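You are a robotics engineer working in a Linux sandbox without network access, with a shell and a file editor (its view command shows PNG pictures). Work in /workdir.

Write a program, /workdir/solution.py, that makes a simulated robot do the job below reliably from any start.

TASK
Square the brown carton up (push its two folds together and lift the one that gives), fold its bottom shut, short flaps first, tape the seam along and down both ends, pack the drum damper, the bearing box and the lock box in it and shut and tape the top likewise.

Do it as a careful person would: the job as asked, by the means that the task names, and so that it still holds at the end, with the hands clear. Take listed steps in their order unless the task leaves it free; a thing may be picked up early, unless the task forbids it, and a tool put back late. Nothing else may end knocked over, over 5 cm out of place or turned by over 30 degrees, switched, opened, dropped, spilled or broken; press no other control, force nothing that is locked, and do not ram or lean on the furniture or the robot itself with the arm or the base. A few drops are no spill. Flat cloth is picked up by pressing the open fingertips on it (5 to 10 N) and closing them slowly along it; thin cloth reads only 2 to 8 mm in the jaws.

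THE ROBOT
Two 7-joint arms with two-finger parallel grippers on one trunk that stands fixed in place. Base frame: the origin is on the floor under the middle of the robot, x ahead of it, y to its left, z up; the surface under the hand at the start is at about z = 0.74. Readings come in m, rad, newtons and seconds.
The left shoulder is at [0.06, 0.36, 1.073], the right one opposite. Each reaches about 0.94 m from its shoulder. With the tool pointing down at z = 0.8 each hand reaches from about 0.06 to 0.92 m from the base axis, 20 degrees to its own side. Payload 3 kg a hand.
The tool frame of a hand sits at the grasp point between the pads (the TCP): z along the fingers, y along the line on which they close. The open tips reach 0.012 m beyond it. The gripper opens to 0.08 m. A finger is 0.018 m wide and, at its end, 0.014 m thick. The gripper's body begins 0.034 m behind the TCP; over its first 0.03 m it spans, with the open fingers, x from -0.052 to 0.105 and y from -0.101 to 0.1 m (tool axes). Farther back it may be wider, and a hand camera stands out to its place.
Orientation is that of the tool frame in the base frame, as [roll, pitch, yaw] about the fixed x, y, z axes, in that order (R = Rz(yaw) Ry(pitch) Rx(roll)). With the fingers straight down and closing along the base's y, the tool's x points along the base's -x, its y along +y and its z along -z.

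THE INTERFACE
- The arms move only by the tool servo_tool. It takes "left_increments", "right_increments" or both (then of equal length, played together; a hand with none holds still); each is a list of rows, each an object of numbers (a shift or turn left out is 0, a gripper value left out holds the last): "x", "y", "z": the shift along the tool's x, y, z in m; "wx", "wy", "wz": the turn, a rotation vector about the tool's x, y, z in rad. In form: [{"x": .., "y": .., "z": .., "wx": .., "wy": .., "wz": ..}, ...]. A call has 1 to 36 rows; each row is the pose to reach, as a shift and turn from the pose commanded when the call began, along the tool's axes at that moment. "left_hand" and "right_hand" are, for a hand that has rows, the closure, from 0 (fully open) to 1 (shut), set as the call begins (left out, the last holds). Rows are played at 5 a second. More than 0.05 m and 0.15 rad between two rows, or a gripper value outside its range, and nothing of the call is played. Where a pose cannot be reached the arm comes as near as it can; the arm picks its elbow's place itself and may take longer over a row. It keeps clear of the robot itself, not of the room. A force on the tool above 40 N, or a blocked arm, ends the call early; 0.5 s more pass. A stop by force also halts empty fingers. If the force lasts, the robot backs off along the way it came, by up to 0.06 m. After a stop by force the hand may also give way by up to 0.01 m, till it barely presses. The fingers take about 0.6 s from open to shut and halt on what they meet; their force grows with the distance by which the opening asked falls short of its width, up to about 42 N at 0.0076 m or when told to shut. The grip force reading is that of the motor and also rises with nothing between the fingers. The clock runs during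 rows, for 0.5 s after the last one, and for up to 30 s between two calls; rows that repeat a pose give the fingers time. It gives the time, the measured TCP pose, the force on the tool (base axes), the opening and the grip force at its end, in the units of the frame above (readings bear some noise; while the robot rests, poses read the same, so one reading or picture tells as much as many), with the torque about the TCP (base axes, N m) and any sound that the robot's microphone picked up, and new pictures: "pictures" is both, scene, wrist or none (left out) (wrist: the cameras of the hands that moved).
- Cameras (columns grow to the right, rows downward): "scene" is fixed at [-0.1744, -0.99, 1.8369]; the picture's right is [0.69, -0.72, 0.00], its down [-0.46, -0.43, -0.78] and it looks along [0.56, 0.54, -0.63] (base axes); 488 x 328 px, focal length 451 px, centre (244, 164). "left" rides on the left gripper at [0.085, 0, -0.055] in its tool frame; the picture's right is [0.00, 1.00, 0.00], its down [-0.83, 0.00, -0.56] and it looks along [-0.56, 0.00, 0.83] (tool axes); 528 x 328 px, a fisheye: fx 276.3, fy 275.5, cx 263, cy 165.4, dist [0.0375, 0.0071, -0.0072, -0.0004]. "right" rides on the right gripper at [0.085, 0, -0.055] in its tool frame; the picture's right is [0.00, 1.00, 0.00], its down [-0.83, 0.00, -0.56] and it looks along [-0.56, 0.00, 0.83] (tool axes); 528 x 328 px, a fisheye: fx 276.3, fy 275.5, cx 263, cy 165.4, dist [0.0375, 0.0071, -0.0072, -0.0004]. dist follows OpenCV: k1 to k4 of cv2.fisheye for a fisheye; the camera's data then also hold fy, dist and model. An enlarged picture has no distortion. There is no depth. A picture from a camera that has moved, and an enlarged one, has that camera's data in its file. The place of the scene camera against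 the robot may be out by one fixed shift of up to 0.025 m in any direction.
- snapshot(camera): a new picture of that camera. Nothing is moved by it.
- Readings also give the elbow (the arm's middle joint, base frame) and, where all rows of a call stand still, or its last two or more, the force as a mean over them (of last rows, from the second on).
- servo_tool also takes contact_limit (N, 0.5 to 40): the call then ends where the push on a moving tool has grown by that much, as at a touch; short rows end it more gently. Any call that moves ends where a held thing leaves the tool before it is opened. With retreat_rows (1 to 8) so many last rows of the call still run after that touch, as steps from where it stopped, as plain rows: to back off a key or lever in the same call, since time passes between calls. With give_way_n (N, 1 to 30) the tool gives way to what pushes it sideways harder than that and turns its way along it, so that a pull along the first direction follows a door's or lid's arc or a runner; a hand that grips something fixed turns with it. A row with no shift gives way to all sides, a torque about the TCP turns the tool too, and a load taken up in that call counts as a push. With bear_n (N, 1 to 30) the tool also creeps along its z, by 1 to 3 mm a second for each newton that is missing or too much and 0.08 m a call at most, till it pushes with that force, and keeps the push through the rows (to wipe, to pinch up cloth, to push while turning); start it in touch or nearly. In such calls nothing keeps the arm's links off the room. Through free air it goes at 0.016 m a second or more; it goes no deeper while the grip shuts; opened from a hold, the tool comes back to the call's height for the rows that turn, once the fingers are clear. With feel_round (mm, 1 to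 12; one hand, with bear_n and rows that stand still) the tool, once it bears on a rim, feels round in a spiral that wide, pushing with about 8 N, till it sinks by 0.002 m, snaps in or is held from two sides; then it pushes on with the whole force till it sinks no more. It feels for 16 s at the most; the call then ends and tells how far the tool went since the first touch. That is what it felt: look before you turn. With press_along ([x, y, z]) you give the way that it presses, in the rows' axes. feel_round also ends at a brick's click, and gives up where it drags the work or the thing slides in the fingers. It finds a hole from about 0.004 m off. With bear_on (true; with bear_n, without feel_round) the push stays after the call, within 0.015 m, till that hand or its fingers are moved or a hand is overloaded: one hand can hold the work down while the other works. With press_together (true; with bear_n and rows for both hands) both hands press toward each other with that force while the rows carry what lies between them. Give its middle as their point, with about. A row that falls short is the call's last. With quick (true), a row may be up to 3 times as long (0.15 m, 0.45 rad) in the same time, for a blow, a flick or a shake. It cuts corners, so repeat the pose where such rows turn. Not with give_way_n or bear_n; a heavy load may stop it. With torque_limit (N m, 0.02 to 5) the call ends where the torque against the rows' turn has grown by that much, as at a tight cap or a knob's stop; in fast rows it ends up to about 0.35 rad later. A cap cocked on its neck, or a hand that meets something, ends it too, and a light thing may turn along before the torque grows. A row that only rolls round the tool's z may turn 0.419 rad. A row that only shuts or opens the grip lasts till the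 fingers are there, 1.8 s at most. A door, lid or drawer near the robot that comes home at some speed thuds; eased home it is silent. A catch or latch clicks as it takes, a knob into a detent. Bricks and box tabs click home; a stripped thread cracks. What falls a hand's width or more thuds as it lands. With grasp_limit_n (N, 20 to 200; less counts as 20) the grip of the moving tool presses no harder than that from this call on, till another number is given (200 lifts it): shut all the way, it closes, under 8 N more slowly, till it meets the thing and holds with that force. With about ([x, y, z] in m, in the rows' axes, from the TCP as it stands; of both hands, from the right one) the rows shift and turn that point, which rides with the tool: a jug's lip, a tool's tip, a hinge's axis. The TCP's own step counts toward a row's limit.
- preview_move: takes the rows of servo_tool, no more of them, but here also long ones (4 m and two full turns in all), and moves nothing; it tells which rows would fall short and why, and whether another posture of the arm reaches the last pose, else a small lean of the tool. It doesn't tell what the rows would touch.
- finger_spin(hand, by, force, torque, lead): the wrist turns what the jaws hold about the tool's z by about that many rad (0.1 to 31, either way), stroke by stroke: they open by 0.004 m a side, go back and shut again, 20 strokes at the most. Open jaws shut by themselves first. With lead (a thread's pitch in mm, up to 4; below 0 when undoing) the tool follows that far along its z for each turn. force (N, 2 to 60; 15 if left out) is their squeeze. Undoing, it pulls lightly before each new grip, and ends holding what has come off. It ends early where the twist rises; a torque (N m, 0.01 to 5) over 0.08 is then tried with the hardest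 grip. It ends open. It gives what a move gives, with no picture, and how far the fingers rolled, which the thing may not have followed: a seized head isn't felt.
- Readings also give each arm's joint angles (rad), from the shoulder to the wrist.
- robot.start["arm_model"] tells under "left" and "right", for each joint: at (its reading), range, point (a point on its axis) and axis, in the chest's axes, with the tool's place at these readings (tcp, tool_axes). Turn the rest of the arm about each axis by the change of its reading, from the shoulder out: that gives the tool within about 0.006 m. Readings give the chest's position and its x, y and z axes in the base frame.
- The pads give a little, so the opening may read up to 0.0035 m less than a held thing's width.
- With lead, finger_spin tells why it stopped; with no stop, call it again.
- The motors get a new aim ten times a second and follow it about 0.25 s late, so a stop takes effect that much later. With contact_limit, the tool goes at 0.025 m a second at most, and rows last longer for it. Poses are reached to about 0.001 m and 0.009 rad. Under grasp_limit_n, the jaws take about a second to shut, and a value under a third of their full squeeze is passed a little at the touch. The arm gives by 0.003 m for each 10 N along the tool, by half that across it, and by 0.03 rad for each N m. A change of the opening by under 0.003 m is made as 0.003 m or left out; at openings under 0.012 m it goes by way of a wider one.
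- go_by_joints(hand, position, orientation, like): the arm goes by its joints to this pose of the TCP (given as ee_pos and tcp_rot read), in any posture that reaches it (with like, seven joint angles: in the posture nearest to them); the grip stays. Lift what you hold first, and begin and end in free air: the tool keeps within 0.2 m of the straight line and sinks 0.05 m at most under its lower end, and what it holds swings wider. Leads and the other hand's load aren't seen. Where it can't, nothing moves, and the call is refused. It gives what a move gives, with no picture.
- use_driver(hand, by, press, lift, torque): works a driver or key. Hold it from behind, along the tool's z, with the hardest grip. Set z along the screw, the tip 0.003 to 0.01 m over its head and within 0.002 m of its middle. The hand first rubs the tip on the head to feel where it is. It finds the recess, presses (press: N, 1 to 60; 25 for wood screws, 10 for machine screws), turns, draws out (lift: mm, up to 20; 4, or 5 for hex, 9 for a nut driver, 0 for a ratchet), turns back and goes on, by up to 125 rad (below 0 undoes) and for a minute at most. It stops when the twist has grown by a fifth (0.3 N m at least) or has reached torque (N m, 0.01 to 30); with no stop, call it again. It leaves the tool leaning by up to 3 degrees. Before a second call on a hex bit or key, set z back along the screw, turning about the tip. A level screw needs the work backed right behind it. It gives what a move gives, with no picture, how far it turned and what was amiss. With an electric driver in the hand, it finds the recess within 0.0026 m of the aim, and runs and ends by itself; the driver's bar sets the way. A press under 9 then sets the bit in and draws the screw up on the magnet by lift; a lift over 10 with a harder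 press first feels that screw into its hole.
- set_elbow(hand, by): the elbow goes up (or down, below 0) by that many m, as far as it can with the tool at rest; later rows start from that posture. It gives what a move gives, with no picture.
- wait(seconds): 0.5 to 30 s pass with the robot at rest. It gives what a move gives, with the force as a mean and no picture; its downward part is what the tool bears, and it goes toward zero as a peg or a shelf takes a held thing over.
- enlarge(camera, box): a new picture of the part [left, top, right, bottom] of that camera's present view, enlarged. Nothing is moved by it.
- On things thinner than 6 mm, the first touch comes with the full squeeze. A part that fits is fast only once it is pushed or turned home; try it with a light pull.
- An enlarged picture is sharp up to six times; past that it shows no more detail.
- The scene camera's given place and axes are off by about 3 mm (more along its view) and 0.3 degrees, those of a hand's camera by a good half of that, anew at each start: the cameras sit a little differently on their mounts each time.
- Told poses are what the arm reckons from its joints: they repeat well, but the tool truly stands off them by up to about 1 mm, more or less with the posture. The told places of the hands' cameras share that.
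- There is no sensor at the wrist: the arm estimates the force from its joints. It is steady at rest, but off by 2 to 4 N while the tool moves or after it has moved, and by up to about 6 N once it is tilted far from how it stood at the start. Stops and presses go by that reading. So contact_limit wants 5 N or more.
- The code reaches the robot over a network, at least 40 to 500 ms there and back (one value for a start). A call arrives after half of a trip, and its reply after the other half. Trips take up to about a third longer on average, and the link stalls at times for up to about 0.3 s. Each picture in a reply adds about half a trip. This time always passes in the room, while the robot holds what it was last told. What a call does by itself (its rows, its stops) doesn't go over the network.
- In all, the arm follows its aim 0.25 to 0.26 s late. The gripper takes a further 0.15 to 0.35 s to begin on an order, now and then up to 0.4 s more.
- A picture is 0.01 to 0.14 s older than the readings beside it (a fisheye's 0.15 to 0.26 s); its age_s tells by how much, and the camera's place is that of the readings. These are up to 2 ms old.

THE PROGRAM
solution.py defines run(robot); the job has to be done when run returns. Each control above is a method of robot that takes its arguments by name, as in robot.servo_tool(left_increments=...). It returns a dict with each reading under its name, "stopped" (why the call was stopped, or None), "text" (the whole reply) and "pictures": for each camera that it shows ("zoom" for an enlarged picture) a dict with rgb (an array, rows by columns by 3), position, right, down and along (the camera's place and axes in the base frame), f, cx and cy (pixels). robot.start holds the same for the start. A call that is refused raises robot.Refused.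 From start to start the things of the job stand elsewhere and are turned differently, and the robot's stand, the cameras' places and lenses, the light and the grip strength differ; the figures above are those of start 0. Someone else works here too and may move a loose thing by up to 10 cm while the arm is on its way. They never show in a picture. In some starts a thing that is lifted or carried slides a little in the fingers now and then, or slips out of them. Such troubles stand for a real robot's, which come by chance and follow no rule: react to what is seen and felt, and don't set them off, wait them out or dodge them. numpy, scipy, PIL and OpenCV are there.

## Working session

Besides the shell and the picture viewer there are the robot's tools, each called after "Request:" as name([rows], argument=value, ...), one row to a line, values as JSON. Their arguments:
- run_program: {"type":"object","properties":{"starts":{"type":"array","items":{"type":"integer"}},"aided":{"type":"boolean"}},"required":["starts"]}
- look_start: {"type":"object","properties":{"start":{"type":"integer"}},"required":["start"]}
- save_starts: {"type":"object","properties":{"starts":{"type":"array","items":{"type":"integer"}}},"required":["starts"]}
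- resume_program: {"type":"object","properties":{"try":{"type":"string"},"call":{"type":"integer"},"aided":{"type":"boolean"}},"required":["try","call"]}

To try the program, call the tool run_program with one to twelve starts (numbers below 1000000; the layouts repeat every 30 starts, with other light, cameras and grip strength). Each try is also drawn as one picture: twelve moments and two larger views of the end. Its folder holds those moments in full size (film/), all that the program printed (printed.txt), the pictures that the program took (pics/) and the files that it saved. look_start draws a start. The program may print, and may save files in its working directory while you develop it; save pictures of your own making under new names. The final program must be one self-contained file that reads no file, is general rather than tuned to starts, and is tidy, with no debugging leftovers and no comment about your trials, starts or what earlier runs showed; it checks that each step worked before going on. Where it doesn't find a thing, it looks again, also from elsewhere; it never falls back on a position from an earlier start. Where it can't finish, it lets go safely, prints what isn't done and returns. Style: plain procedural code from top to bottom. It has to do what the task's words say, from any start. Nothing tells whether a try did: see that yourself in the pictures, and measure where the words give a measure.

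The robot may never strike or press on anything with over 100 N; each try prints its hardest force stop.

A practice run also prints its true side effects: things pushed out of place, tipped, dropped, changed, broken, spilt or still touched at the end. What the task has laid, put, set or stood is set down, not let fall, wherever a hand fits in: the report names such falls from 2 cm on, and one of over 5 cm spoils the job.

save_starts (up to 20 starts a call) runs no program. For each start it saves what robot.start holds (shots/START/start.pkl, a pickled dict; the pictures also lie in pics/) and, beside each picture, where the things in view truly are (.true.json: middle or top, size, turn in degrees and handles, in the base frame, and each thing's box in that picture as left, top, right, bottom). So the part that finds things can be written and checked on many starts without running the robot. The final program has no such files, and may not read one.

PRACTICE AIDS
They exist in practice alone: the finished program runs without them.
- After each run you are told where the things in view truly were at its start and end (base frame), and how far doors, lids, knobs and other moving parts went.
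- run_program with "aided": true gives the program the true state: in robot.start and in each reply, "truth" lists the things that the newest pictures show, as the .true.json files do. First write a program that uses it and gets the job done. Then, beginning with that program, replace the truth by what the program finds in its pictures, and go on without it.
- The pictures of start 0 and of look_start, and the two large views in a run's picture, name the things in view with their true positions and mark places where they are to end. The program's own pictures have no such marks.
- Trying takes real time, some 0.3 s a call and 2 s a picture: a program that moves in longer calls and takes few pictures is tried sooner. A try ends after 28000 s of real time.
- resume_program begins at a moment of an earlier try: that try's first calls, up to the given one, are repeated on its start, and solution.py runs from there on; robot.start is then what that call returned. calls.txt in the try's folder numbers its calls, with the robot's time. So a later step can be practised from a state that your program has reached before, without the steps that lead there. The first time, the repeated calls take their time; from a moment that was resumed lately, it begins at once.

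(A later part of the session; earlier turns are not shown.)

```bash
cd /workdir && cat aid.py mk3.py mkx.py brief.sh
```

```text
# ================= development shim (not part of the final program)
import json, time, copy
AID = SimpleNamespace(truth={}, seen={}, n=0, looks=[], lo=None, calls=0, use=USE, verbose=VERBOSE)
LO, HI = np.array([-2.86, -1.73, -2.86, .105, -2.86, -.576, -3.65]), np.array([2.86, 1.73, 2.86, 3.04, 2.86, 3.12, 2.08])
def r3(v, n=3): return np.round(np.asarray(v, float), n).tolist()
def _keep(r, new=False):
    t = r.get('truth')
    if t:
        t = t.get('things', t) if isinstance(t, dict) else t
        if new: AID.seen = {}
        AID.seen.update({a['name']: a for a in t}); AID.truth.update(AID.seen)
    return r
class Spy:
    def __init__(s, r): s.r = r; s.start = r.start; s.Refused = r.Refused
    def __getattr__(s, name):
        def f(**k):
            import sys
            r = _keep(getattr(s.r, name)(**k)); AID.calls += 1
            if name in ('servo_tool', 'set_elbow', 'go_by_joints'):
                fr = sys._getframe(1); chain = []
                while fr and fr.f_code.co_name != 'run':
                    if fr.f_code.co_name not in ('move', 'play', 'go', 'travel', '<lambda>'): chain.append('%s:%d' % (fr.f_code.co_name, fr.f_lineno))
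                    fr = fr.f_back
                hs = [h for h in HANDS if h + '_increments' in k or k.get('hand') == h]
                out = []
                for h in hs:
                    q = np.array(r[h + '_joint angles']); m = np.minimum(q - LO, HI - q); m[3] -= 0.35
                    out.append('%s %s F%s w%.4f' % (h[0], r3(r[h + '_ee_pos'], 4), r3(r[h + '_contact_force'], 0), r[h + '_gripper_width']) + (' Q%d %s' % (m.argmin() + 1, r3(q, 2)) if m.min() < 0.12 or name != 'servo_tool' else ''))
                extra = [l[:150] for l in r['text'].split('\n') if l and not l.startswith(('time', 'left_', 'right_', 'chest', 'left joints', 'right joints', 'stops so'))]
                print('#%d t%.0f %s' % (AID.calls, r['time'], chain[0] if chain else ''), *out, *extra, file=AID.log, flush=True)
                if (r['stopped'] and 'as was asked' not in r['stopped']) or any('reach' in e or 'short' in e for e in extra): print('  ! #%d' % AID.calls, chain[:2], str(r['stopped'] or extra)[:140], file=AID.seelog, flush=True)
                if chain and chain[0].startswith(('bring_gun', 'withdraw_gun')) and 'right' in hs and 'left' not in hs and S.gun_in_hand and 'contact_limit' not in k and robot_aided():
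                    g = {a['name']: a for a in (lambda t: t.get('things', t) if isinstance(t, dict) else t)(s.r.snapshot(camera='right').get('truth') or [])}.get('red tape gun'); AID.calls += 1
                    T = pose(r['right_ee_pos'], Rotation.from_euler('xyz', r['right_tcp_rot']).as_matrix())
                    if g: print('     ingrip #%d %s mm grip %.0f' % (AID.calls, r3((at(GUN_HOLD @ inv(T), g['centre']) - [0, 0, 0.029]) * 1000, 0), r['right_gripper_force']), file=AID.seelog, flush=True)
            return r
        return f
def robot_aided(): return bool(AID.truth)
_look = look
def look(hands=HANDS):
    AID.seen = {}
    pics = _look(hands); AID.n += 1
    AID.looks.append(dict(n=AID.n, call=AID.calls, step=AID.step, hands=list(hands), truth=copy.deepcopy(AID.seen), jaws=[jaws(h) for h in hands], tools=[measured(h).tolist() for h in HANDS], pos=[list(map(float, p['position'])) for p in pics],
                          carton=None if not hasattr(S, 'carton') else {k: np.asarray(v).tolist() for k, v in vars(S.carton).items()}))
    json.dump(AID.looks, open('looks.json', 'w'))
    return pics
def true_carton(seen, guess):
    P = []; Q = []
    side = {'front': (0, -.0765, .0505), 'back': (0, .0765, .0505), 'left': (.107, 0, .047), 'right': (-.107, 0, .047)}
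    for n, t in seen.items():
        w = n.split()
        if n == 'brown carton': P.append((0, -.0765, 0)); Q.append(t['centre'])
        elif n.endswith('wall'): P.append((*side[w[2]][:2], 0)); Q.append(t['centre'])
        elif n.endswith('flap'): s = side[w[2]]; P.append((s[0], s[1], s[2] * (1 if w[3] == 'top' else -1))); Q.append(t['pivot'])
    if len(P) < 4: return None
    th = [t['now'] if 'back' not in n else 180 - t['now'] for n, t in seen.items() if n.endswith('wall')]; th = np.mean(th) if th else 90
    P = np.array(P); Q = np.array(Q); P[:, 0] -= P[:, 1] * cos(th); P[:, 1] *= sin(th)
    R = Rotation.align_vectors(Q - Q.mean(0), P - P.mean(0))[0].as_matrix(); c = Q.mean(0) - R @ P.mean(0)
    sg = np.sign(np.diag(R.T @ guess.pose[:3, :3])); R = R * sg
    off = Rotation.from_matrix(R @ guess.pose[:3, :3].T).as_rotvec(degrees=True)
    end, other = ('top', 'bottom') if sg[2] > 0 else ('bottom', 'top')
    ang = lambda w, e: seen.get('brown carton %s %s flap' % (w, e), {}).get('now')
    names = ('back', 'front') if sg[1] > 0 else ('front', 'back')
    out = copy.deepcopy(guess); out.pose = pose([c[0], c[1], guess.pose[2, 3]], rot(Z, off[2]) @ guess.pose[:3, :3])
    out.shear = -sg[0] * sg[1] / np.tan(np.radians(th)); out.long = [g if ang(n, end) is None else ang(n, end) for n, g in zip(names, guess.long)]
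    sh = [ang(w, end) for w in ('left', 'right') if ang(w, end) is not None]; out.short = min(sh) if sh else guess.short
    out.note = 'dz %.4f tip %.1f short %s other %s' % (c[2] - guess.pose[2, 3], np.hypot(*off[:2]), [ang(w, end) for w in ('left', 'right')], [ang(w, other) for w in side])
    out.bad = np.hypot(*off[:2]) > 15 or th < 45
    return out
def tell(c): return '%s yaw %.1f shear %.2f long %s' % (r3(c.pose[:2, 3], 4), wrap(bearing_of(c.pose[:3, np.argmin(abs(c.pose[2, :2]))]), 90), c.shear, r3(c.long, 0))
def both(name, true, show):
    real = globals().get(name)
    def f(*a):
        t = true(*a); v = None
        if real:
            t0 = time.process_time(); v = real(*a); t0 = time.process_time() - t0
        if show: print(file=None if AID.verbose or name == 'see_carton' else AID.log, end=''); print('   %s #%d' % (name[4:], AID.calls), *[x for x in a[1:] if isinstance(x, str)], show(t, v) + (' (%.1fs)' % t0 if real and t0 > 3 else ''), file=AID.seelog, flush=True)
        return v if name in AID.use or 'all' in AID.use else t
    globals()[name] = f
def t_table(pics): S.edge = getattr(S, 'edge', 0.545)
def t_flat(pics):
    c = AID.seen.get('brown carton') or AID.seen.get('brown carton inside') and None
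    if c: return on_table(*c['centre'][:2], c['yaw'] + 90) @ pose([0, -0.075, 0])
    c = AID.seen.get('brown carton front top flap')
    if c: return on_table(*c['pivot'][:2], bearing_of(np.subtract(c['centre'], c['pivot']))) @ pose([-0.0505, -0.075, 0])
def t_gun(pics):
    g = AID.seen.get('red tape gun')
    if not g and 'see_gun' not in AID.use and 'all' not in AID.use:
        S.robot.snapshot(camera='scene'); g = AID.truth.get('red tape gun')
        if not g:
            keep = dict(S.aim); go(right=pose([0.62, -0.5, 1.1], downward(180))); S.robot.snapshot(camera='right'); g = AID.truth.get('red tape gun'); go(right=keep['right'])
        AID.looks[-1]['truth']['red tape gun'] = g
    return on_table(*g['centre'][:2], g['yaw']) if g else None
def t_part(pics, name, near=None):
    g = AID.seen.get(name)
    if not g: return None
    yaw = g['yaw'] if near is None else bearing_of(near.pose[:3, 0]) + wrap(g['yaw'] - bearing_of(near.pose[:3, 0]), 90 if name == BEARING else 180)
    if name == DAMPER: yaw = AID.rod + wrap(g['yaw'] - AID.rod, 180)
    return SimpleNamespace(name=name, size=PARTS[name], pose=on_table(*g['centre'][:2], yaw))
AID.rod = 20
def t_carton(pics, guess):
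    c = true_carton(AID.seen, guess)
    if c is None: return None
    AID.note = c.note; bad = c.bad; del c.note, c.bad
    return None if bad else c
def t_inside(pics, name):
    g = AID.seen.get(name); AID.note = str(g and (r3(at(inv(rim()), g['centre'])), g['yaw'], g['tilt']))
    return bool(g) and bool(np.all(np.abs(at(inv(rim()), g['centre'])) < (0.1, 0.075, 0.1)))
def planar(t, v):
    if t is None or v is None: return '%s | %s' % tuple(None if a is None else (r3(a[:2, 3]), round(bearing_of(a[:3, 0]))) for a in (t, v))
    return 'true %s %.0f err %s mm %.1f deg' % (r3(t[:2, 3]), bearing_of(t[:3, 0]), r3((v - t)[:2, 3] * 1000, 1), wrap(bearing_of(v[:3, 0]) - bearing_of(t[:3, 0]), 90))
if 'see_table' not in globals():
    see_table = t_table
    def is_table(points): return bool(np.all((points[:, 0] > S.edge) & (points[:, 1] < 0.47)))
both('see_flat', t_flat, planar); both('see_gun', t_gun, planar)
both('see_part', t_part, lambda t, v: planar(t and t.pose, v and v.pose))
both('see_carton', t_carton, lambda t, v: (tell(t) if t else 'None') + ' ' + getattr(AID, 'note', '') + ('' if v is None else ' | SEEN ' + tell(v)))
both('see_inside', t_inside, lambda t, v: '%s %s seen %s' % (t, AID.note, v))
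both('see_tape', lambda pics: True, lambda t, v: str(v))
_run = run
AID.states = {}
def dump(v):
    if isinstance(v, SimpleNamespace): return {'__ns': dump(vars(v))}
    if isinstance(v, dict): return {k: dump(x) for k, x in v.items()}
    if isinstance(v, np.ndarray): return {'__a': v.tolist()}
    if isinstance(v, tuple): return {'__t': [dump(x) for x in v]}
    if isinstance(v, list): return [dump(x) for x in v]
    return v.item() if isinstance(v, np.generic) else v
def undump(v):
        if '__ns' in v: return SimpleNamespace(**undump(v['__ns']))
        if '__a' in v: return np.array(v['__a'])
        if '__t' in v: return tuple(map(undump, v['__t']))
        return {k: undump(x) for k, x in v.items()}
    return [undump(x) for x in v] if isinstance(v, list) else v
def resume(): vars(S).update(undump(STATE))
def _named(name, step):
    def f():
        AID.states[name] = dict(call=AID.calls, S=dump({k: v for k, v in vars(S).items() if k in ('spot', 'edge', 'left_edge', 'carton', 'gun', 'gun_home', 'parts', 'flat', 'table', 'white')})); json.dump(AID.states, open('states.json', 'w'))
        AID.step = name; print('== %s #%d t%.0f' % (name, AID.calls, S.reply.get('time', 0)), file=AID.seelog, flush=True); print('==', name, file=AID.log); step()
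    return f
def run(robot):
    global STEPS
    AID.log = open('moves.txt', 'w'); AID.seelog = open('seen.txt', 'w'); AID.calls = CALL0; _keep(robot.start); robot = Spy(robot)
    if 'left_ee_pos' not in robot.start: robot.start = robot.wait(seconds=0.5)
    steps = STEPS[FIRST:LAST]
    if FIRST: steps = (('resume', resume),) + steps
    STEPS = tuple((n, _named(n, f)) for n, f in steps)
    _run(robot); AID.log.close()
#!/usr/bin/env python3
# mk3.py USE [RUN STEPNUMBER [LAST]] : builds solution.py with the shim, resuming at a step of an earlier run
import sys,json,ast
a=sys.argv[1:]+['']*4; first,last,call,state=0,99,0,None
if a[1]:
    st=json.load(open('runs/%s/states.json'%a[1])); first=int(a[2]); last=int(a[3] or 99)
    src=open('p3_job.py').read(); import re
    name=re.findall(r'^    \("([a-z ]+)", ',src[src.index('STEPS = ('):],re.M)[first]
    call,state=st[name]['call'],st[name]['S']; print('resume',a[1],'call',call,name)
s=''.join(open(f).read() for f in ('p1_base.py','p2_see.py','p3_job.py'))+'\nUSE, VERBOSE, FIRST, LAST, CALL0 = %r, 0, %d, %d, %d\nSTATE = %r\n'%(a[0],first,last,call,state)+open('aid.py').read()
ast.parse(s); open('solution.py','w').write(s)
#!/usr/bin/env python3
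# mkx.py USE RUN STEP file.py : resume at a step and run experiment() from file.py in place of the steps
import sys,subprocess
subprocess.run(['python3','mk3.py',*sys.argv[1:4]])
s=open('solution.py').read()
s+='\n'+open(sys.argv[4]).read()+'\nSTEPS = STEPS[:FIRST] + (("experiment", experiment),)\n'
open('solution.py','w').write(s)
#!/bin/bash
# brief.sh RUN : the notable lines of a run's logs
for d in runs/$1_start*; do echo "--- $d"; grep -E "  ! |None \| None|False|\| None" $d/seen.txt | cut -c1-${2:-190}; grep ingrip $d/seen.txt | awk -F'[][]' '{split($2,a,","); if (a[1]>6||a[1]<-6) print}' ; cat $d/printed.txt; done
```

```bash
cd /workdir && cat v/tapestat.py; python3 v/tapestat.py 054 055 | cut -c1-200; ./brief.sh 055 150 | head -80
```

```text
import re,glob,sys,numpy as np
for d in sorted(sum([glob.glob('runs/%s_start*'%r) for r in sys.argv[1:]],[])):
    L=open(d+'/moves.txt').read().split('\n'); seen=open(d+'/seen.txt').read()
    cart=[(int(m[1]),float(m[2]),float(m[3])) for m in re.finditer(r'carton #(\d+) \[([-\d.]+), ([-\d.]+)\]',seen)]
    idx=[i for i,l in enumerate(L) if ' lay_tape:' in l]
    for k in range(0,len(idx)-2,3):
        F=lambda l: np.array(eval(re.search(r'F(\[.*?\])',l)[1])); P=lambda l: np.array(eval(re.search(r' [lr] (\[.*?\])',l)[1]))
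        i=idx[k+2]; n=int(L[i].split()[0][1:]); j=i+1
        while ' roll:' in L[j]: j+=1
        b=[c for c in cart if c[0]<n][-1]; a=[c for c in cart if c[0]>n]; a=a[0] if a else b
        print(d[5:],'left dF',F(L[i])-F(L[i-1]),'z %.4f'%P(L[i])[2],'slid %+.0f %+.0f'%((a[1]-b[1])*1e3,(a[2]-b[2])*1e3),'|',' '.join('%.0f%s'%(F(l)[0],'S' if 'snap' in l else 'r' if 'rip' in l else '') for l in L[i+3:j]),'| x %.0f'%((P(L[i+4])[0]-b[1])*1e3) if j>i+4 else '')
054_start14 left dF [-1.  1.  6.] z 0.9335 slid +0 -2 | -4r -2 -2 0 -2S | x -260
054_start14 left dF [-2.  1.  9.] z 0.8593 slid +5 -1 | -4r -2 -1r -1S | x -257
054_start15 left dF [-3. -1. 10.] z 0.9335 slid +3 -5 | -8r -6 -5r -4S | x -257
054_start15 left dF [-4.  0.  9.] z 0.8594 slid +3 -2 | -6r -4 -4 -2S -7S | x -258
054_start16 left dF [-1.  1.  7.] z 0.9335 slid +3 -6 | -5r -1 -2 -1 -5S | x -258
054_start16 left dF [-4. -1.  9.] z 0.8596 slid +10 -3 | -7r -3r -1S -2S | x -249
054_start17 left dF [ 0. -2.  8.] z 0.9327 slid +3 -3 | -3r -0 -0r 0S | x -257
054_start17 left dF [-2. -3.  7.] z 0.8584 slid +6 -1 | -2r 0 1r 1S | x -255
055_start32 left dF [1. 1. 8.] z 0.9340 slid +3 -2 | -4r -6 -4r -4 -6S | x -256
055_start35 left dF [-2.  0.  8.] z 0.9339 slid +2 -0 | -4r -4 -2r -1 -2S | x -259
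055_start35 left dF [-2.  2.  8.] z 0.8598 slid +5 -1 | -6r -4r -3S -3S | x -255
055_start36 left dF [0. 1. 1.] z 0.9342 slid +12 -8 | -4 -4 -3 -4 -4 -4 | x -255
055_start36 left dF [-1. -2.  1.] z 0.9345 slid -0 +3 | -5 -4 -4 -4 -3 -5 | x -267
055_start36 left dF [0. 0. 2.] z 0.9340 slid +8 +0 | -4 -5 -3 -3 -5 -3 | x -257
055_start36 left dF [-1. -2.  2.] z 0.9344 slid -1 +1 | -5 -4 -5 -3 -4 -4 | x -268
055_start36 left dF [ 0. -0.  2.] z 0.9344 slid +10 +1 | -4 -4 -5 -4 -5 -4 | x -255
055_start38 left dF [ 1. -1.  7.] z 0.9335 slid +3 -2 | -3r 0 0 1 -3S | x -257
055_start38 left dF [-1.  0.  7.] z 0.8596 slid +7 -3 | -5r 0 1r 1S | x -253
055_start39 left dF [0. 0. 7.] z 0.9339 slid +1 -1 | -5r -5r -6 -3S | x -258
055_start39 left dF [-2.  0.  9.] z 0.8598 slid +3 +0 | -8r -5 -6 -4S | x -256
055_start42 left dF [ 0. -1.  4.] z 0.9335 slid +0 -8 | -5 -7r -6 -4S | x -260
055_start42 left dF [-3.  1.  7.] z 0.8592 slid +2 +1 | -8r -5 -6 -4S | x -258
055_start48 left dF [-2.  0.  8.] z 0.9338 slid +1 -8 | -3 -4 -3 -3 -5S | x -261
055_start48 left dF [-1. -1.  9.] z 0.8598 slid +5 -2 | -5r -4 -4 -3S | x -255
--- runs/055_start32
  ! #246 ['lower_into_carton:1057', 'pack:1072'] stopped in row 6 (left hand): the held thing left the tool; the commanded pose is now the measured on
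   inside #254 lock box False ([0.004, 0.481, -0.058], -17.0, 90) seen False
Stopped: the lock box could not be packed. Not done: packing the lock box; folding the top shut; taping the top.
--- runs/055_start35
The carton is packed and taped at the bottom and the top.
--- runs/055_start36
  ! #116 ['bring_gun:1196', 'tape_seam:1276'] stopped in row 14 (right hand): the arm was blocked; the commanded pose is now the measured one
  ! #478 ['bring_gun:1196', 'tape_seam:1276'] ['right hand out of reach, approached as far as the arm can: row 26 (row 26: the arm is stretched; short
  ! #482 ['withdraw_gun:1214', 'tape_seam:1277'] ['right hand out of reach, approached as far as the arm can: row 1 (row 1: the arm is stretched; shor
Taping the bottom anew: the blade did not cut the tape.
Taping the bottom anew: the blade did not cut the tape.
Taping the bottom anew: the blade did not cut the tape.
Taping the bottom anew: the blade did not cut the tape.
Taping the bottom anew: the blade did not cut the tape.
Stopped: the tape does not hold the bottom shut. Not done: taping the bottom; turning the carton upright; spreading the top flaps; packing the drum damper; packing the bearing box; packing the lock box; folding the top shut; taping the top.
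--- runs/055_start38
The carton is packed and taped at the bottom and the top.
--- runs/055_start39
     ingrip #154 [57.0, 1.0, -14.0] mm grip 33
The carton is packed and taped at the bottom and the top.
--- runs/055_start41
  ! #113 ['fold_long_flap:986', 'fold_long_flaps:996'] stopped in row 24 (right hand): the force on the tool passed its limit at 46 N (the readings ar
Stopped: a hand was held up (stopped in row 24 (right hand): the force on the tool passed its limit at 46 N (the readings are from after the stop); the commanded pose is now the measured one). Not done: folding the bottom shut; taping the bottom; turning the carton upright; spreading the top flaps; packing the drum damper; packing the bearing box; packing the lock box; folding the top shut; taping the top.
--- runs/055_start42
The carton is packed and taped at the bottom and the top.
--- runs/055_start48
The carton is packed and taped at the bottom and the top.
```

```bash
cd /workdir && sed -n '/== folding the bottom shut/,$p' runs/055_start36/moves.txt | cut -c1-210 | sed -n 1,100p; grep -n carton runs/055_start36/seen.txt | cut -c1-250 | head -12
```

```text
== folding the bottom shut
#73 t149 crease_short_flaps:932 l [0.6159, 0.0987, 1.028] F[2.0, -2.0, 0.0] w0.0000 r [0.6174, -0.231, 1.0275] F[-1.0, -2.0, 2.0] w0.0000
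#74 t151 crease_short_flaps:933 l [0.6159, 0.0709, 0.978] F[-0.0, -1.0, 1.0] w0.0000 r [0.6167, -0.203, 0.9785] F[-1.0, -1.0, 2.0] w0.0000
#75 t157 crease_short_flaps:934 l [0.6163, 0.0048, 0.9161] F[2.0, 1.0, 6.0] w0.0000 r [0.6168, -0.1368, 0.9151] F[-2.0, -2.0, 8.0] w0.0000
#76 t159 crease_short_flaps:935 l [0.6155, 0.0147, 0.9507] F[2.0, -1.0, -2.0] w0.0000 r [0.6168, -0.147, 0.9507] F[-2.0, -1.0, 1.0] w0.0000
#77 t160 crease_short_flaps:936 l [0.6158, 0.0551, 1.0479] F[1.0, -2.0, -2.0] w0.0000 r [0.6164, -0.1868, 1.0477] F[-2.0, -1.0, 0.0] w0.0000
#78 t163 stand_by:552 l [0.6148, 0.1225, 1.1005] F[0.0, -2.0, 1.0] w0.0797 r [0.6153, -0.2562, 1.1005] F[-1.0, -2.0, -0.0] w0.0800
#82 t168 carry_by_flap:880 r [0.7224, -0.0674, 1.0312] F[-1.0, -0.0, 2.0] w0.0400
#83 t170 carry_by_flap:881 r [0.7216, -0.0667, 0.9816] F[-0.0, -2.0, 1.0] w0.0400
#84 t172 set_jaws:219 r [0.7221, -0.0658, 0.9816] F[-1.0, -2.0, 1.0] w0.0031
#85 t177 carry_by_flap:883 r [0.6553, -0.1439, 0.9813] F[0.0, -2.0, 2.0] w0.0031
#86 t180 set_jaws:219 r [0.6553, -0.1439, 0.9813] F[0.0, -2.0, 1.0] w0.0403
#87 t181 carry_by_flap:885 r [0.6552, -0.1438, 1.0317] F[-0.0, -1.0, 0.0] w0.0403
#88 t184 stand_by:552 l [0.6148, 0.1228, 1.1005] F[-2.0, -0.0, -0.0] w0.0797 r [0.6151, -0.257, 1.1003] F[0.0, -2.0, 1.0] w0.0800
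#92 t188 shut_bottom:1014 r [0.659, -0.1092, 1.029] F[-2.0, -2.0, 0.0] w0.0800
#93 t189 shut_bottom:1015 r [0.6592, -0.1089, 0.9737] F[-1.0, -2.0, 2.0] w0.0800
#94 t191 shut_bottom:1016 r [0.6587, -0.1088, 0.9286] F[-1.0, 0.0, 5.0] w0.0800
#95 t193 fold_long_flap:984 l [0.6592, 0.0512, 1.0585] F[-0.0, -1.0, -0.0] w0.0639
#96 t194 fold_long_flap:985 l [0.6596, 0.0313, 1.0116] F[1.0, -1.0, 1.0] w0.0639
#97 t200 fold_long_flap:986 l [0.6595, -0.0324, 0.9391] F[2.0, 0.0, 8.0] w0.0635
#98 t202 lift_to:244 r [0.6585, -0.1087, 1.0477] F[-0.0, -1.0, 1.0] w0.0800
#99 t204 fold_long_flap:984 r [0.7083, -0.179, 1.0571] F[-1.0, -1.0, 1.0] w0.0639
#100 t205 fold_long_flap:985 r [0.7078, -0.1581, 1.0119] F[-0.0, -2.0, 3.0] w0.0639
#101 t211 fold_long_flap:986 r [0.7089, -0.1032, 0.9372] F[-2.0, -0.0, 8.0] w0.0642
#102 t213 fold_long_flaps:997 l [0.6585, 0.0079, 0.9816] F[3.0, -3.0, -0.0] w0.0639
#103 t214 fold_long_flaps:998 l [0.6196, 0.0483, 1.0315] F[3.0, -2.0, 1.0] w0.0639
#104 t218 fold_long_flaps:999 l [0.5871, -0.037, 1.0321] F[-1.0, -1.0, -2.0] w0.0797
#105 t221 fold_long_flaps:1000 l [0.5872, -0.0662, 0.9634] F[-1.0, -2.0, 0.0] w0.0797
#106 t222 fold_long_flaps:1001 l [0.5865, -0.0664, 0.9541] F[-1.0, -2.0, 2.0] w0.0521
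#107 t224 fold_long_flaps:1003 l [0.5866, -0.0683, 0.9338] F[-1.0, -3.0, 10.0] w0.0512
#108 t226 fold_long_flaps:1005 r [0.7079, -0.243, 1.0753] F[-2.0, -1.0, 2.0] w0.0639
== taping the bottom
#109 t229 find_gun:1096 r [0.6535, -0.5082, 0.9678] F[-1.0, -0.0, 1.0] w0.0800
#110 t231 straighten:254 r [0.6546, -0.5091, 0.9674] F[-0.0, -2.0, 0.0] w0.0800 Q4 [-0.16, 0.31, -0.09, 1.94, 0.03, 0.9, -0.37]
#113 t235 grip_gun:1113 r [0.7211, -0.5177, 0.8094] F[0.0, -2.0, 1.0] w0.0480
#114 t237 grip_gun:1114 r [0.7211, -0.5183, 0.7698] F[-1.0, -1.0, 6.0] w0.0480
#115 t239 set_jaws:219 r [0.721, -0.5177, 0.7697] F[-1.0, 0.0, 6.0] w0.0220
#116 t243 bring_gun:1196 r [0.6237, -0.279, 0.8455] F[-2.0, -1.0, -3.0] w0.0220 the right forearm leant on something, up to 11 N stopped in row 14 (right hand): the arm was blocked; the commanded pose is now th
#120 t248 put_gun_back:1162 r [0.7216, -0.52, 0.7843] F[-2.0, -1.0, -3.0] w0.0220
#121 t250 put_gun_back:1164 r [0.7212, -0.5193, 0.7696] F[-1.0, -1.0, 2.0] w0.0220
#122 t252 set_jaws:219 r [0.7212, -0.5195, 0.7692] F[-2.0, -0.0, 6.0] w0.0480
#123 t254 lift_to:244 r [0.7195, -0.5201, 0.9401] F[-1.0, -1.0, 1.0] w0.0480
#124 t256 find_gun:1096 r [0.6544, -0.51, 0.9674] F[1.0, -0.0, -0.0] w0.0800
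#127 t260 find_gun:1096 r [0.6547, -0.5093, 0.9674] F[0.0, -1.0, -0.0] w0.0800
#130 t264 grip_gun:1113 r [0.722, -0.5175, 0.8094] F[-1.0, -1.0, 0.0] w0.0480
#131 t266 grip_gun:1114 r [0.7217, -0.5176, 0.7701] F[-1.0, -3.0, 5.0] w0.0480
#132 t268 set_jaws:219 r [0.7219, -0.5177, 0.7701] F[-2.0, 0.0, 5.0] w0.0220
#133 t277 bring_gun:1196 r [0.8115, -0.0682, 0.9809] F[-3.0, 0.0, -2.0] w0.0220
#135 t278 bring_gun:1196 r [0.8114, -0.0683, 0.9812] F[-2.0, -1.0, -2.0] w0.0220
#139 t282 bring_gun:1196 r [0.8125, -0.0689, 1.0534] F[-3.0, 0.0, -1.0] w0.0220
#143 t286 roll:1229 r [0.7976, -0.069, 1.054] F[1.0, 0.0, -3.0] w0.0220
#144 t287 roll:1229 r [0.7938, -0.0692, 1.0538] F[2.0, -0.0, -2.0] w0.0220 heard: rip
#145 t289 roll:1229 r [0.7942, -0.0694, 1.0632] F[1.0, -1.0, -4.0] w0.0220
#146 t293 roll:1229 r [0.7927, -0.0687, 1.1119] F[-2.0, -1.0, -2.0] w0.0220 heard: rip, rip
#147 t295 roll:1229 r [0.7788, -0.0685, 1.1192] F[-2.0, 0.0, -0.0] w0.0220
#148 t296 roll:1229 r [0.7788, -0.0687, 1.1184] F[-2.0, 0.0, 5.0] w0.0220 heard: rip
#149 t297 roll:1229 r [0.7787, -0.0687, 1.1182] F[-2.0, -0.0, 5.0] w0.0220
#150 t299 roll:1229 r [0.7787, -0.0686, 1.1174] F[-2.0, -0.0, 6.0] w0.0220
#151 t301 roll:1229 r [0.7604, -0.0687, 1.1171] F[-1.0, -0.0, 8.0] w0.0220 heard: rip
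#152 t303 roll:1229 r [0.7351, -0.068, 1.117] F[-1.0, 1.0, 6.0] w0.0220 heard: rip
#153 t306 roll:1229 r [0.7007, -0.0685, 1.1169] F[-1.0, 0.0, 8.0] w0.0220 heard: rip
#154 t308 lay_tape:1255 l [0.5664, 0.0125, 0.9829] F[0.0, -2.0, -2.0] w0.0518
#155 t312 lay_tape:1256 l [0.6784, -0.0103, 0.9579] F[2.0, -1.0, 0.0] w0.0639
#156 t314 lay_tape:1257 l [0.6787, -0.0104, 0.9342] F[2.0, 0.0, 1.0] w0.0639
#157 t319 roll:1229 r [0.5996, -0.0672, 1.1159] F[-1.0, -0.0, 10.0] w0.0220 heard: rip, rip, rip
#158 t325 roll:1229 r [0.4801, -0.066, 1.0981] F[-2.0, -0.0, 8.0] w0.0220 heard: rip, rip, rip, rip
#159 t333 roll:1229 r [0.4002, -0.065, 1.0206] F[-4.0, -0.0, -0.0] w0.0220 Q4 [-0.19, -0.4, 0.68, 2.86, 2.24, 1.19, -0.45]
#160 t335 roll:1229 r [0.4021, -0.0651, 1.0018] F[-4.0, -1.0, -2.0] w0.0220 Q4 [-0.21, -0.31, 0.7, 2.85, 2.24, 1.19, -0.53]
#161 t337 roll:1229 r [0.4025, -0.0647, 0.9856] F[-3.0, 0.0, -3.0] w0.0220 Q4 [-0.23, -0.24, 0.7, 2.84, 2.25, 1.19, -0.6]
#162 t340 roll:1229 r [0.4443, -0.066, 1.0233] F[-4.0, -2.0, -2.0] w0.0220 Q4 [-0.24, -0.25, 0.65, 2.7, 2.02, 1.1, -0.1]
#163 t342 roll:1229 r [0.4565, -0.0661, 1.0295] F[-4.0, -1.0, -2.0] w0.0220 Q4 [-0.25, -0.23, 0.64, 2.66, 1.95, 1.09, 0.0]
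#164 t344 roll:1229 r [0.4636, -0.0662, 1.0324] F[-4.0, -1.0, -2.0] w0.0220 Q4 [-0.25, -0.22, 0.63, 2.63, 1.92, 1.08, 0.05]
#165 t345 withdraw_gun:1211 r [0.4438, -0.0659, 1.0399] F[-2.0, -1.0, -2.0] w0.0220 Q4 [-0.22, -0.3, 0.62, 2.69, 1.95, 1.11, 0.08]
#167 t348 withdraw_gun:1212 r [0.442, -0.2262, 1.0404] F[-3.0, 0.0, -3.0] w0.0220 Q4 [-0.45, -0.35, 0.33, 2.77, 1.52, 1.4, 0.06] heard: snap
#169 t355 withdraw_gun:1214 r [0.6177, -0.3134, 0.8047] F[0.0, -1.0, -2.0] w0.0220
#171 t358 tape_seam:1287 l [0.6579, 0.0906, 1.0839] F[2.0, -1.0, -1.0] w0.0639
#172 t360 put_gun_back:1162 r [0.7229, -0.5198, 0.7833] F[-2.0, -0.0, -3.0] w0.0220
#173 t362 put_gun_back:1164 r [0.7234, -0.519, 0.7699] F[0.0, -2.0, 1.0] w0.0220
#174 t365 set_jaws:219 r [0.7229, -0.5188, 0.7707] F[-1.0, -2.0, 3.0] w0.0480
#175 t366 lift_to:244 r [0.7221, -0.5199, 0.9397] F[-1.0, -1.0, 2.0] w0.0480
#176 t368 find_gun:1096 r [0.6544, -0.5087, 0.9665] F[-1.0, -0.0, 1.0] w0.0800
#179 t373 stand_by:552 l [0.6153, 0.1231, 1.1038] F[1.0, -1.0, 0.0] w0.0797 r [0.6134, -0.257, 1.0999] F[1.0, -3.0, 1.0] w0.0800
#180 t375 straighten:254 r [0.6142, -0.2575, 1.0997] F[0.0, -2.0, 2.0] w0.0800 Q4 [-0.42, 0.01, 0.55, 1.99, 0.18, 1.12, -1.51]
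#184 t379 fold_long_flap:984 l [0.6693, 0.0286, 1.0609] F[0.0, 1.0, 1.0] w0.0639
#185 t381 fold_long_flap:985 l [0.669, 0.0072, 0.9692] F[0.0, -2.0, 1.0] w0.0639
#186 t386 fold_long_flap:986 l [0.6693, -0.0395, 0.9391] F[1.0, -3.0, 0.0] w0.0639
#187 t388 fold_long_flap:984 r [0.7204, -0.1742, 1.0578] F[-2.0, -1.0, 2.0] w0.0639
#188 t389 fold_long_flap:985 r [0.7198, -0.1529, 0.9599] F[-3.0, -2.0, 2.0] w0.0639
#189 t394 fold_long_flap:986 r [0.7193, -0.1097, 0.9347] F[-1.0, -1.0, 3.0] w0.0639
#190 t396 fold_long_flaps:997 l [0.6686, -0.0, 0.9848] F[2.0, -2.0, -2.0] w0.0639
#191 t397 fold_long_flaps:998 l [0.6289, 0.0402, 1.0343] F[3.0, -0.0, 1.0] w0.0639
#192 t402 fold_long_flaps:999 l [0.5966, -0.0459, 1.0348] F[-1.0, -2.0, -1.0] w0.0797
#193 t404 fold_long_flaps:1000 l [0.5981, -0.0759, 0.967] F[-2.0, -0.0, -1.0] w0.0797
#194 t405 fold_long_flaps:1001 l [0.5979, -0.076, 0.9574] F[-1.0, -1.0, -2.0] w0.0518
#195 t407 fold_long_flaps:1003 l [0.5985, -0.0765, 0.9341] F[-0.0, -2.0, 2.0] w0.0518
#196 t410 fold_long_flaps:1005 r [0.7204, -0.2491, 1.0738] F[-2.0, -0.0, 1.0] w0.0639
#197 t413 find_gun:1096 r [0.6573, -0.5077, 0.9676] F[0.0, -1.0, 1.0] w0.0800
#200 t417 grip_gun:1113 r [0.7233, -0.5154, 0.8088] F[-2.0, 0.0, 2.0] w0.0480
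#201 t420 grip_gun:1114 r [0.7218, -0.5159, 0.7698] F[-2.0, -2.0, 6.0] w0.0480
#202 t422 set_jaws:219 r [0.7221, -0.5155, 0.7695] F[-3.0, -1.0, 6.0] w0.0220
10:== squaring the carton up #28 t54
13:   carton #61 [0.662, -0.0681] yaw -1.8 shear -0.01 long [0.0, 0.0] dz 0.0002 tip 0.0 short [0.0, 0.1] other [0.1, 0.0, 0.0, -0.0] | SEEN [0.6624, -0.0674] yaw -1.7 shear -0.01 long [0.0, 0.0]
15:   carton #72 [0.6443, -0.067] yaw 0.3 shear 0.01 long [0.0, 0.0] dz -0.0002 tip 0.0 short [0.0, 0.1] other [0.1, 1.5, 0.0, -0.0] | SEEN [0.6457, -0.0661] yaw 0.2 shear -0.01 long [0.0, 4.0]
17:   carton #81 [0.6432, -0.0665] yaw 0.1 shear 0.01 long [0.0, 0.0] dz -0.0002 tip 0.0 short [64.1, 65.3] other [0.9, 0.8, 0.0, -0.0] | SEEN [0.6438, -0.0657] yaw -0.2 shear -0.00 long [1.0, 3.0]
18:   carton #91 [0.657, -0.0671] yaw -0.3 shear 0.03 long [0.0, -0.0] dz -0.0002 tip 0.0 short [64.0, 65.2] other [0.9, 0.6, 0.0, -0.0] | SEEN [0.6582, -0.0671] yaw -0.5 shear 0.02 long [-3.0, 3.0]
32:   carton #183 [0.6692, -0.075] yaw 1.1 shear 0.04 long [90.0, 89.0] dz -0.0002 tip 0.0 short [89.7, 89.7] other [1.3, 1.4, 0.0, -0.0] | SEEN [0.6694, -0.0745] yaw 0.5 shear 0.04 long [82.0, 90.0]
41:   carton #253 [0.669, -0.0725] yaw 2.4 shear 0.04 long [90.0, 89.0] dz -0.0002 tip 0.0 short [89.7, 89.7] other [1.1, 0.6, 0.0, -0.0] | SEEN [0.669, -0.0719] yaw 1.8 shear 0.04 long [82.0, 86.0]
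50:   carton #323 [0.6775, -0.0725] yaw 3.5 shear 0.04 long [90.0, 89.0] dz -0.0002 tip 0.0 short [89.7, 89.7] other [0.6, 0.8, 0.0, -0.0] | SEEN [0.6774, -0.0719] yaw 3.5 shear 0.04 long [84.0, 86.0]
58:   carton #391 [0.6765, -0.0716] yaw 4.8 shear 0.04 long [90.0, 89.0] dz -0.0002 tip 0.0 short [89.7, 89.7] other [0.8, 0.6, 0.0, -0.0] | SEEN [0.6762, -0.0707] yaw 4.3 shear 0.04 long [82.0, 86.0]
66:   carton #458 [0.6865, -0.0705] yaw 6.3 shear 0.04 long [90.0, 90.0] dz -0.0002 tip 0.0 short [89.7, 89.7] other [0.7, 0.6, 0.0, -0.0] | SEEN [0.6856, -0.07] yaw 6.3 shear 0.04 long [82.0, 86.0]
```

```bash
cd /workdir && grep -l "leant" runs/*/moves.txt | while read f; do echo $f; grep leant $f | cut -c1-230; done; ls runs/055_start36; sed -n 112,120p runs/055_start36/calls.txt | cut -c1-600; cat kin.py | head -60
```

```text
runs/055_start36/moves.txt
#116 t243 bring_gun:1196 r [0.6237, -0.279, 0.8455] F[-2.0, -1.0, -3.0] w0.0220 the right forearm leant on something, up to 11 N stopped in row 14 (right hand): the arm was blocked; the commanded pose is now the measured one
calls.txt
film
film.png
looks.json
moves.txt
pics
printed.txt
seen.txt
solution.py
states.json
112 232.1 s snapshot
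113 234.7 s servo_tool
114 237.2 s servo_tool
115 239.3 s servo_tool
116 243.3 s servo_tool
117 243.5 s snapshot
118 244.9 s wait
119 245.1 s snapshot
120 248.3 s servo_tool
import numpy as np, pickle
from lib import *
M=pickle.load(open('/workdir/shots/0/start.pkl','rb'))['arm_model']
CH=np.array([0,0,1.073])
def rv(a,t):
    K=np.array([[0,-a[2],a[1]],[a[2],0,-a[0]],[-a[1],a[0],0]]); return np.eye(3)+np.sin(t)*K+(1-np.cos(t))*K@K
def fk(h,q,full=False):
    m=M[h]; R=np.eye(3); p=np.zeros(3); pts=[]; axs=[]
    for i in range(7):
        a=unit(m['axis'][i]); c=np.array(m['point'][i])
        pts.append(R@c+p+CH); axs.append(R@a)
        Ri=rv(a,q[i]-m['at'][i]); p=p+R@(c-Ri@c); R=R@Ri
    T=pose(R@np.array(m['tcp'])+p+CH,R@np.array(m['tool_axes']).T)
    return (T,np.array(pts),np.array(axs)) if full else T
def ik(h,T,q0,it=100,mid=0.02):
    lo,hi=np.array(M[h]['range']).T; q=np.array(q0,float); c=(lo+hi)/2
    for k in range(it):
        A,P,W=fk(h,q,True)
        e=np.r_[T[:3,3]-A[:3,3],0.3*Rot.from_matrix(T[:3,:3]@A[:3,:3].T).as_rotvec()]
        if np.linalg.norm(e)<2e-4 and k>15: break
        J=np.vstack([np.cross(W,A[:3,3]-P).T,0.3*W.T])
        Jp=J.T@np.linalg.inv(J@J.T+1e-4*np.eye(6))
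        g=-((q-c)/((hi-lo)/2))**5*(0.3 if k<it*0.7 else 0)
        d=Jp@e+(np.eye(7)-Jp@J)@g
        d*=min(1,0.3/max(1e-9,abs(d).max()))
        q=np.clip(q+d,lo,hi)
    return q,np.linalg.norm(e),np.minimum(q-lo,hi-q).min()
def ik_all(h,T,n=20,seed=0):
    rng=np.random.default_rng(seed); lo,hi=np.array(M[h]['range']).T; out=[]
    for i in range(n):
        q0=np.array(M[h]['at']) if i==0 else rng.uniform(lo,hi)*np.array([.5,.6,.5,1,1,1,1])
        q,e,m=ik(h,T,q0)
        if e<1e-3: out.append((m,q))
    return sorted(out,key=lambda a:-a[0])
if __name__=='__main__':
    np.set_printoptions(precision=2,suppress=True,linewidth=200)
    print(fk('left',[0.522, 0.752, -0.031, 1.292, 0.026, 1.096, 2.009]))
    for name,h,p,R in [('gun fwd','right',[0.7,-0.25,1.07],aim(X,Z)),('gun fwd','right',[0.7,0.0,1.07],aim(X,Z)),('gun fwd hi','right',[0.65,-0.25,1.15],aim(X,Z)),
        ('gun fwd cam dn','right',[0.7,-0.25,1.07],aim(X,-Z)),
        ('side','right',[0.7,-0.25,0.85],aim(Y,Z)),('side','left',[0.7,0.0,0.85],aim(-Y,Z)),('side','left',[0.7,0.0,0.85],aim(-Y,X)),('side','left',[0.7,0.0,0.85],aim(-Y,-X))]:
        print(name,h,p)
        for m,q in ik_all(h,pose(p,R),12)[:4]: print('   ',round(m,2),q,fk(h,q,True)[1][3])
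```

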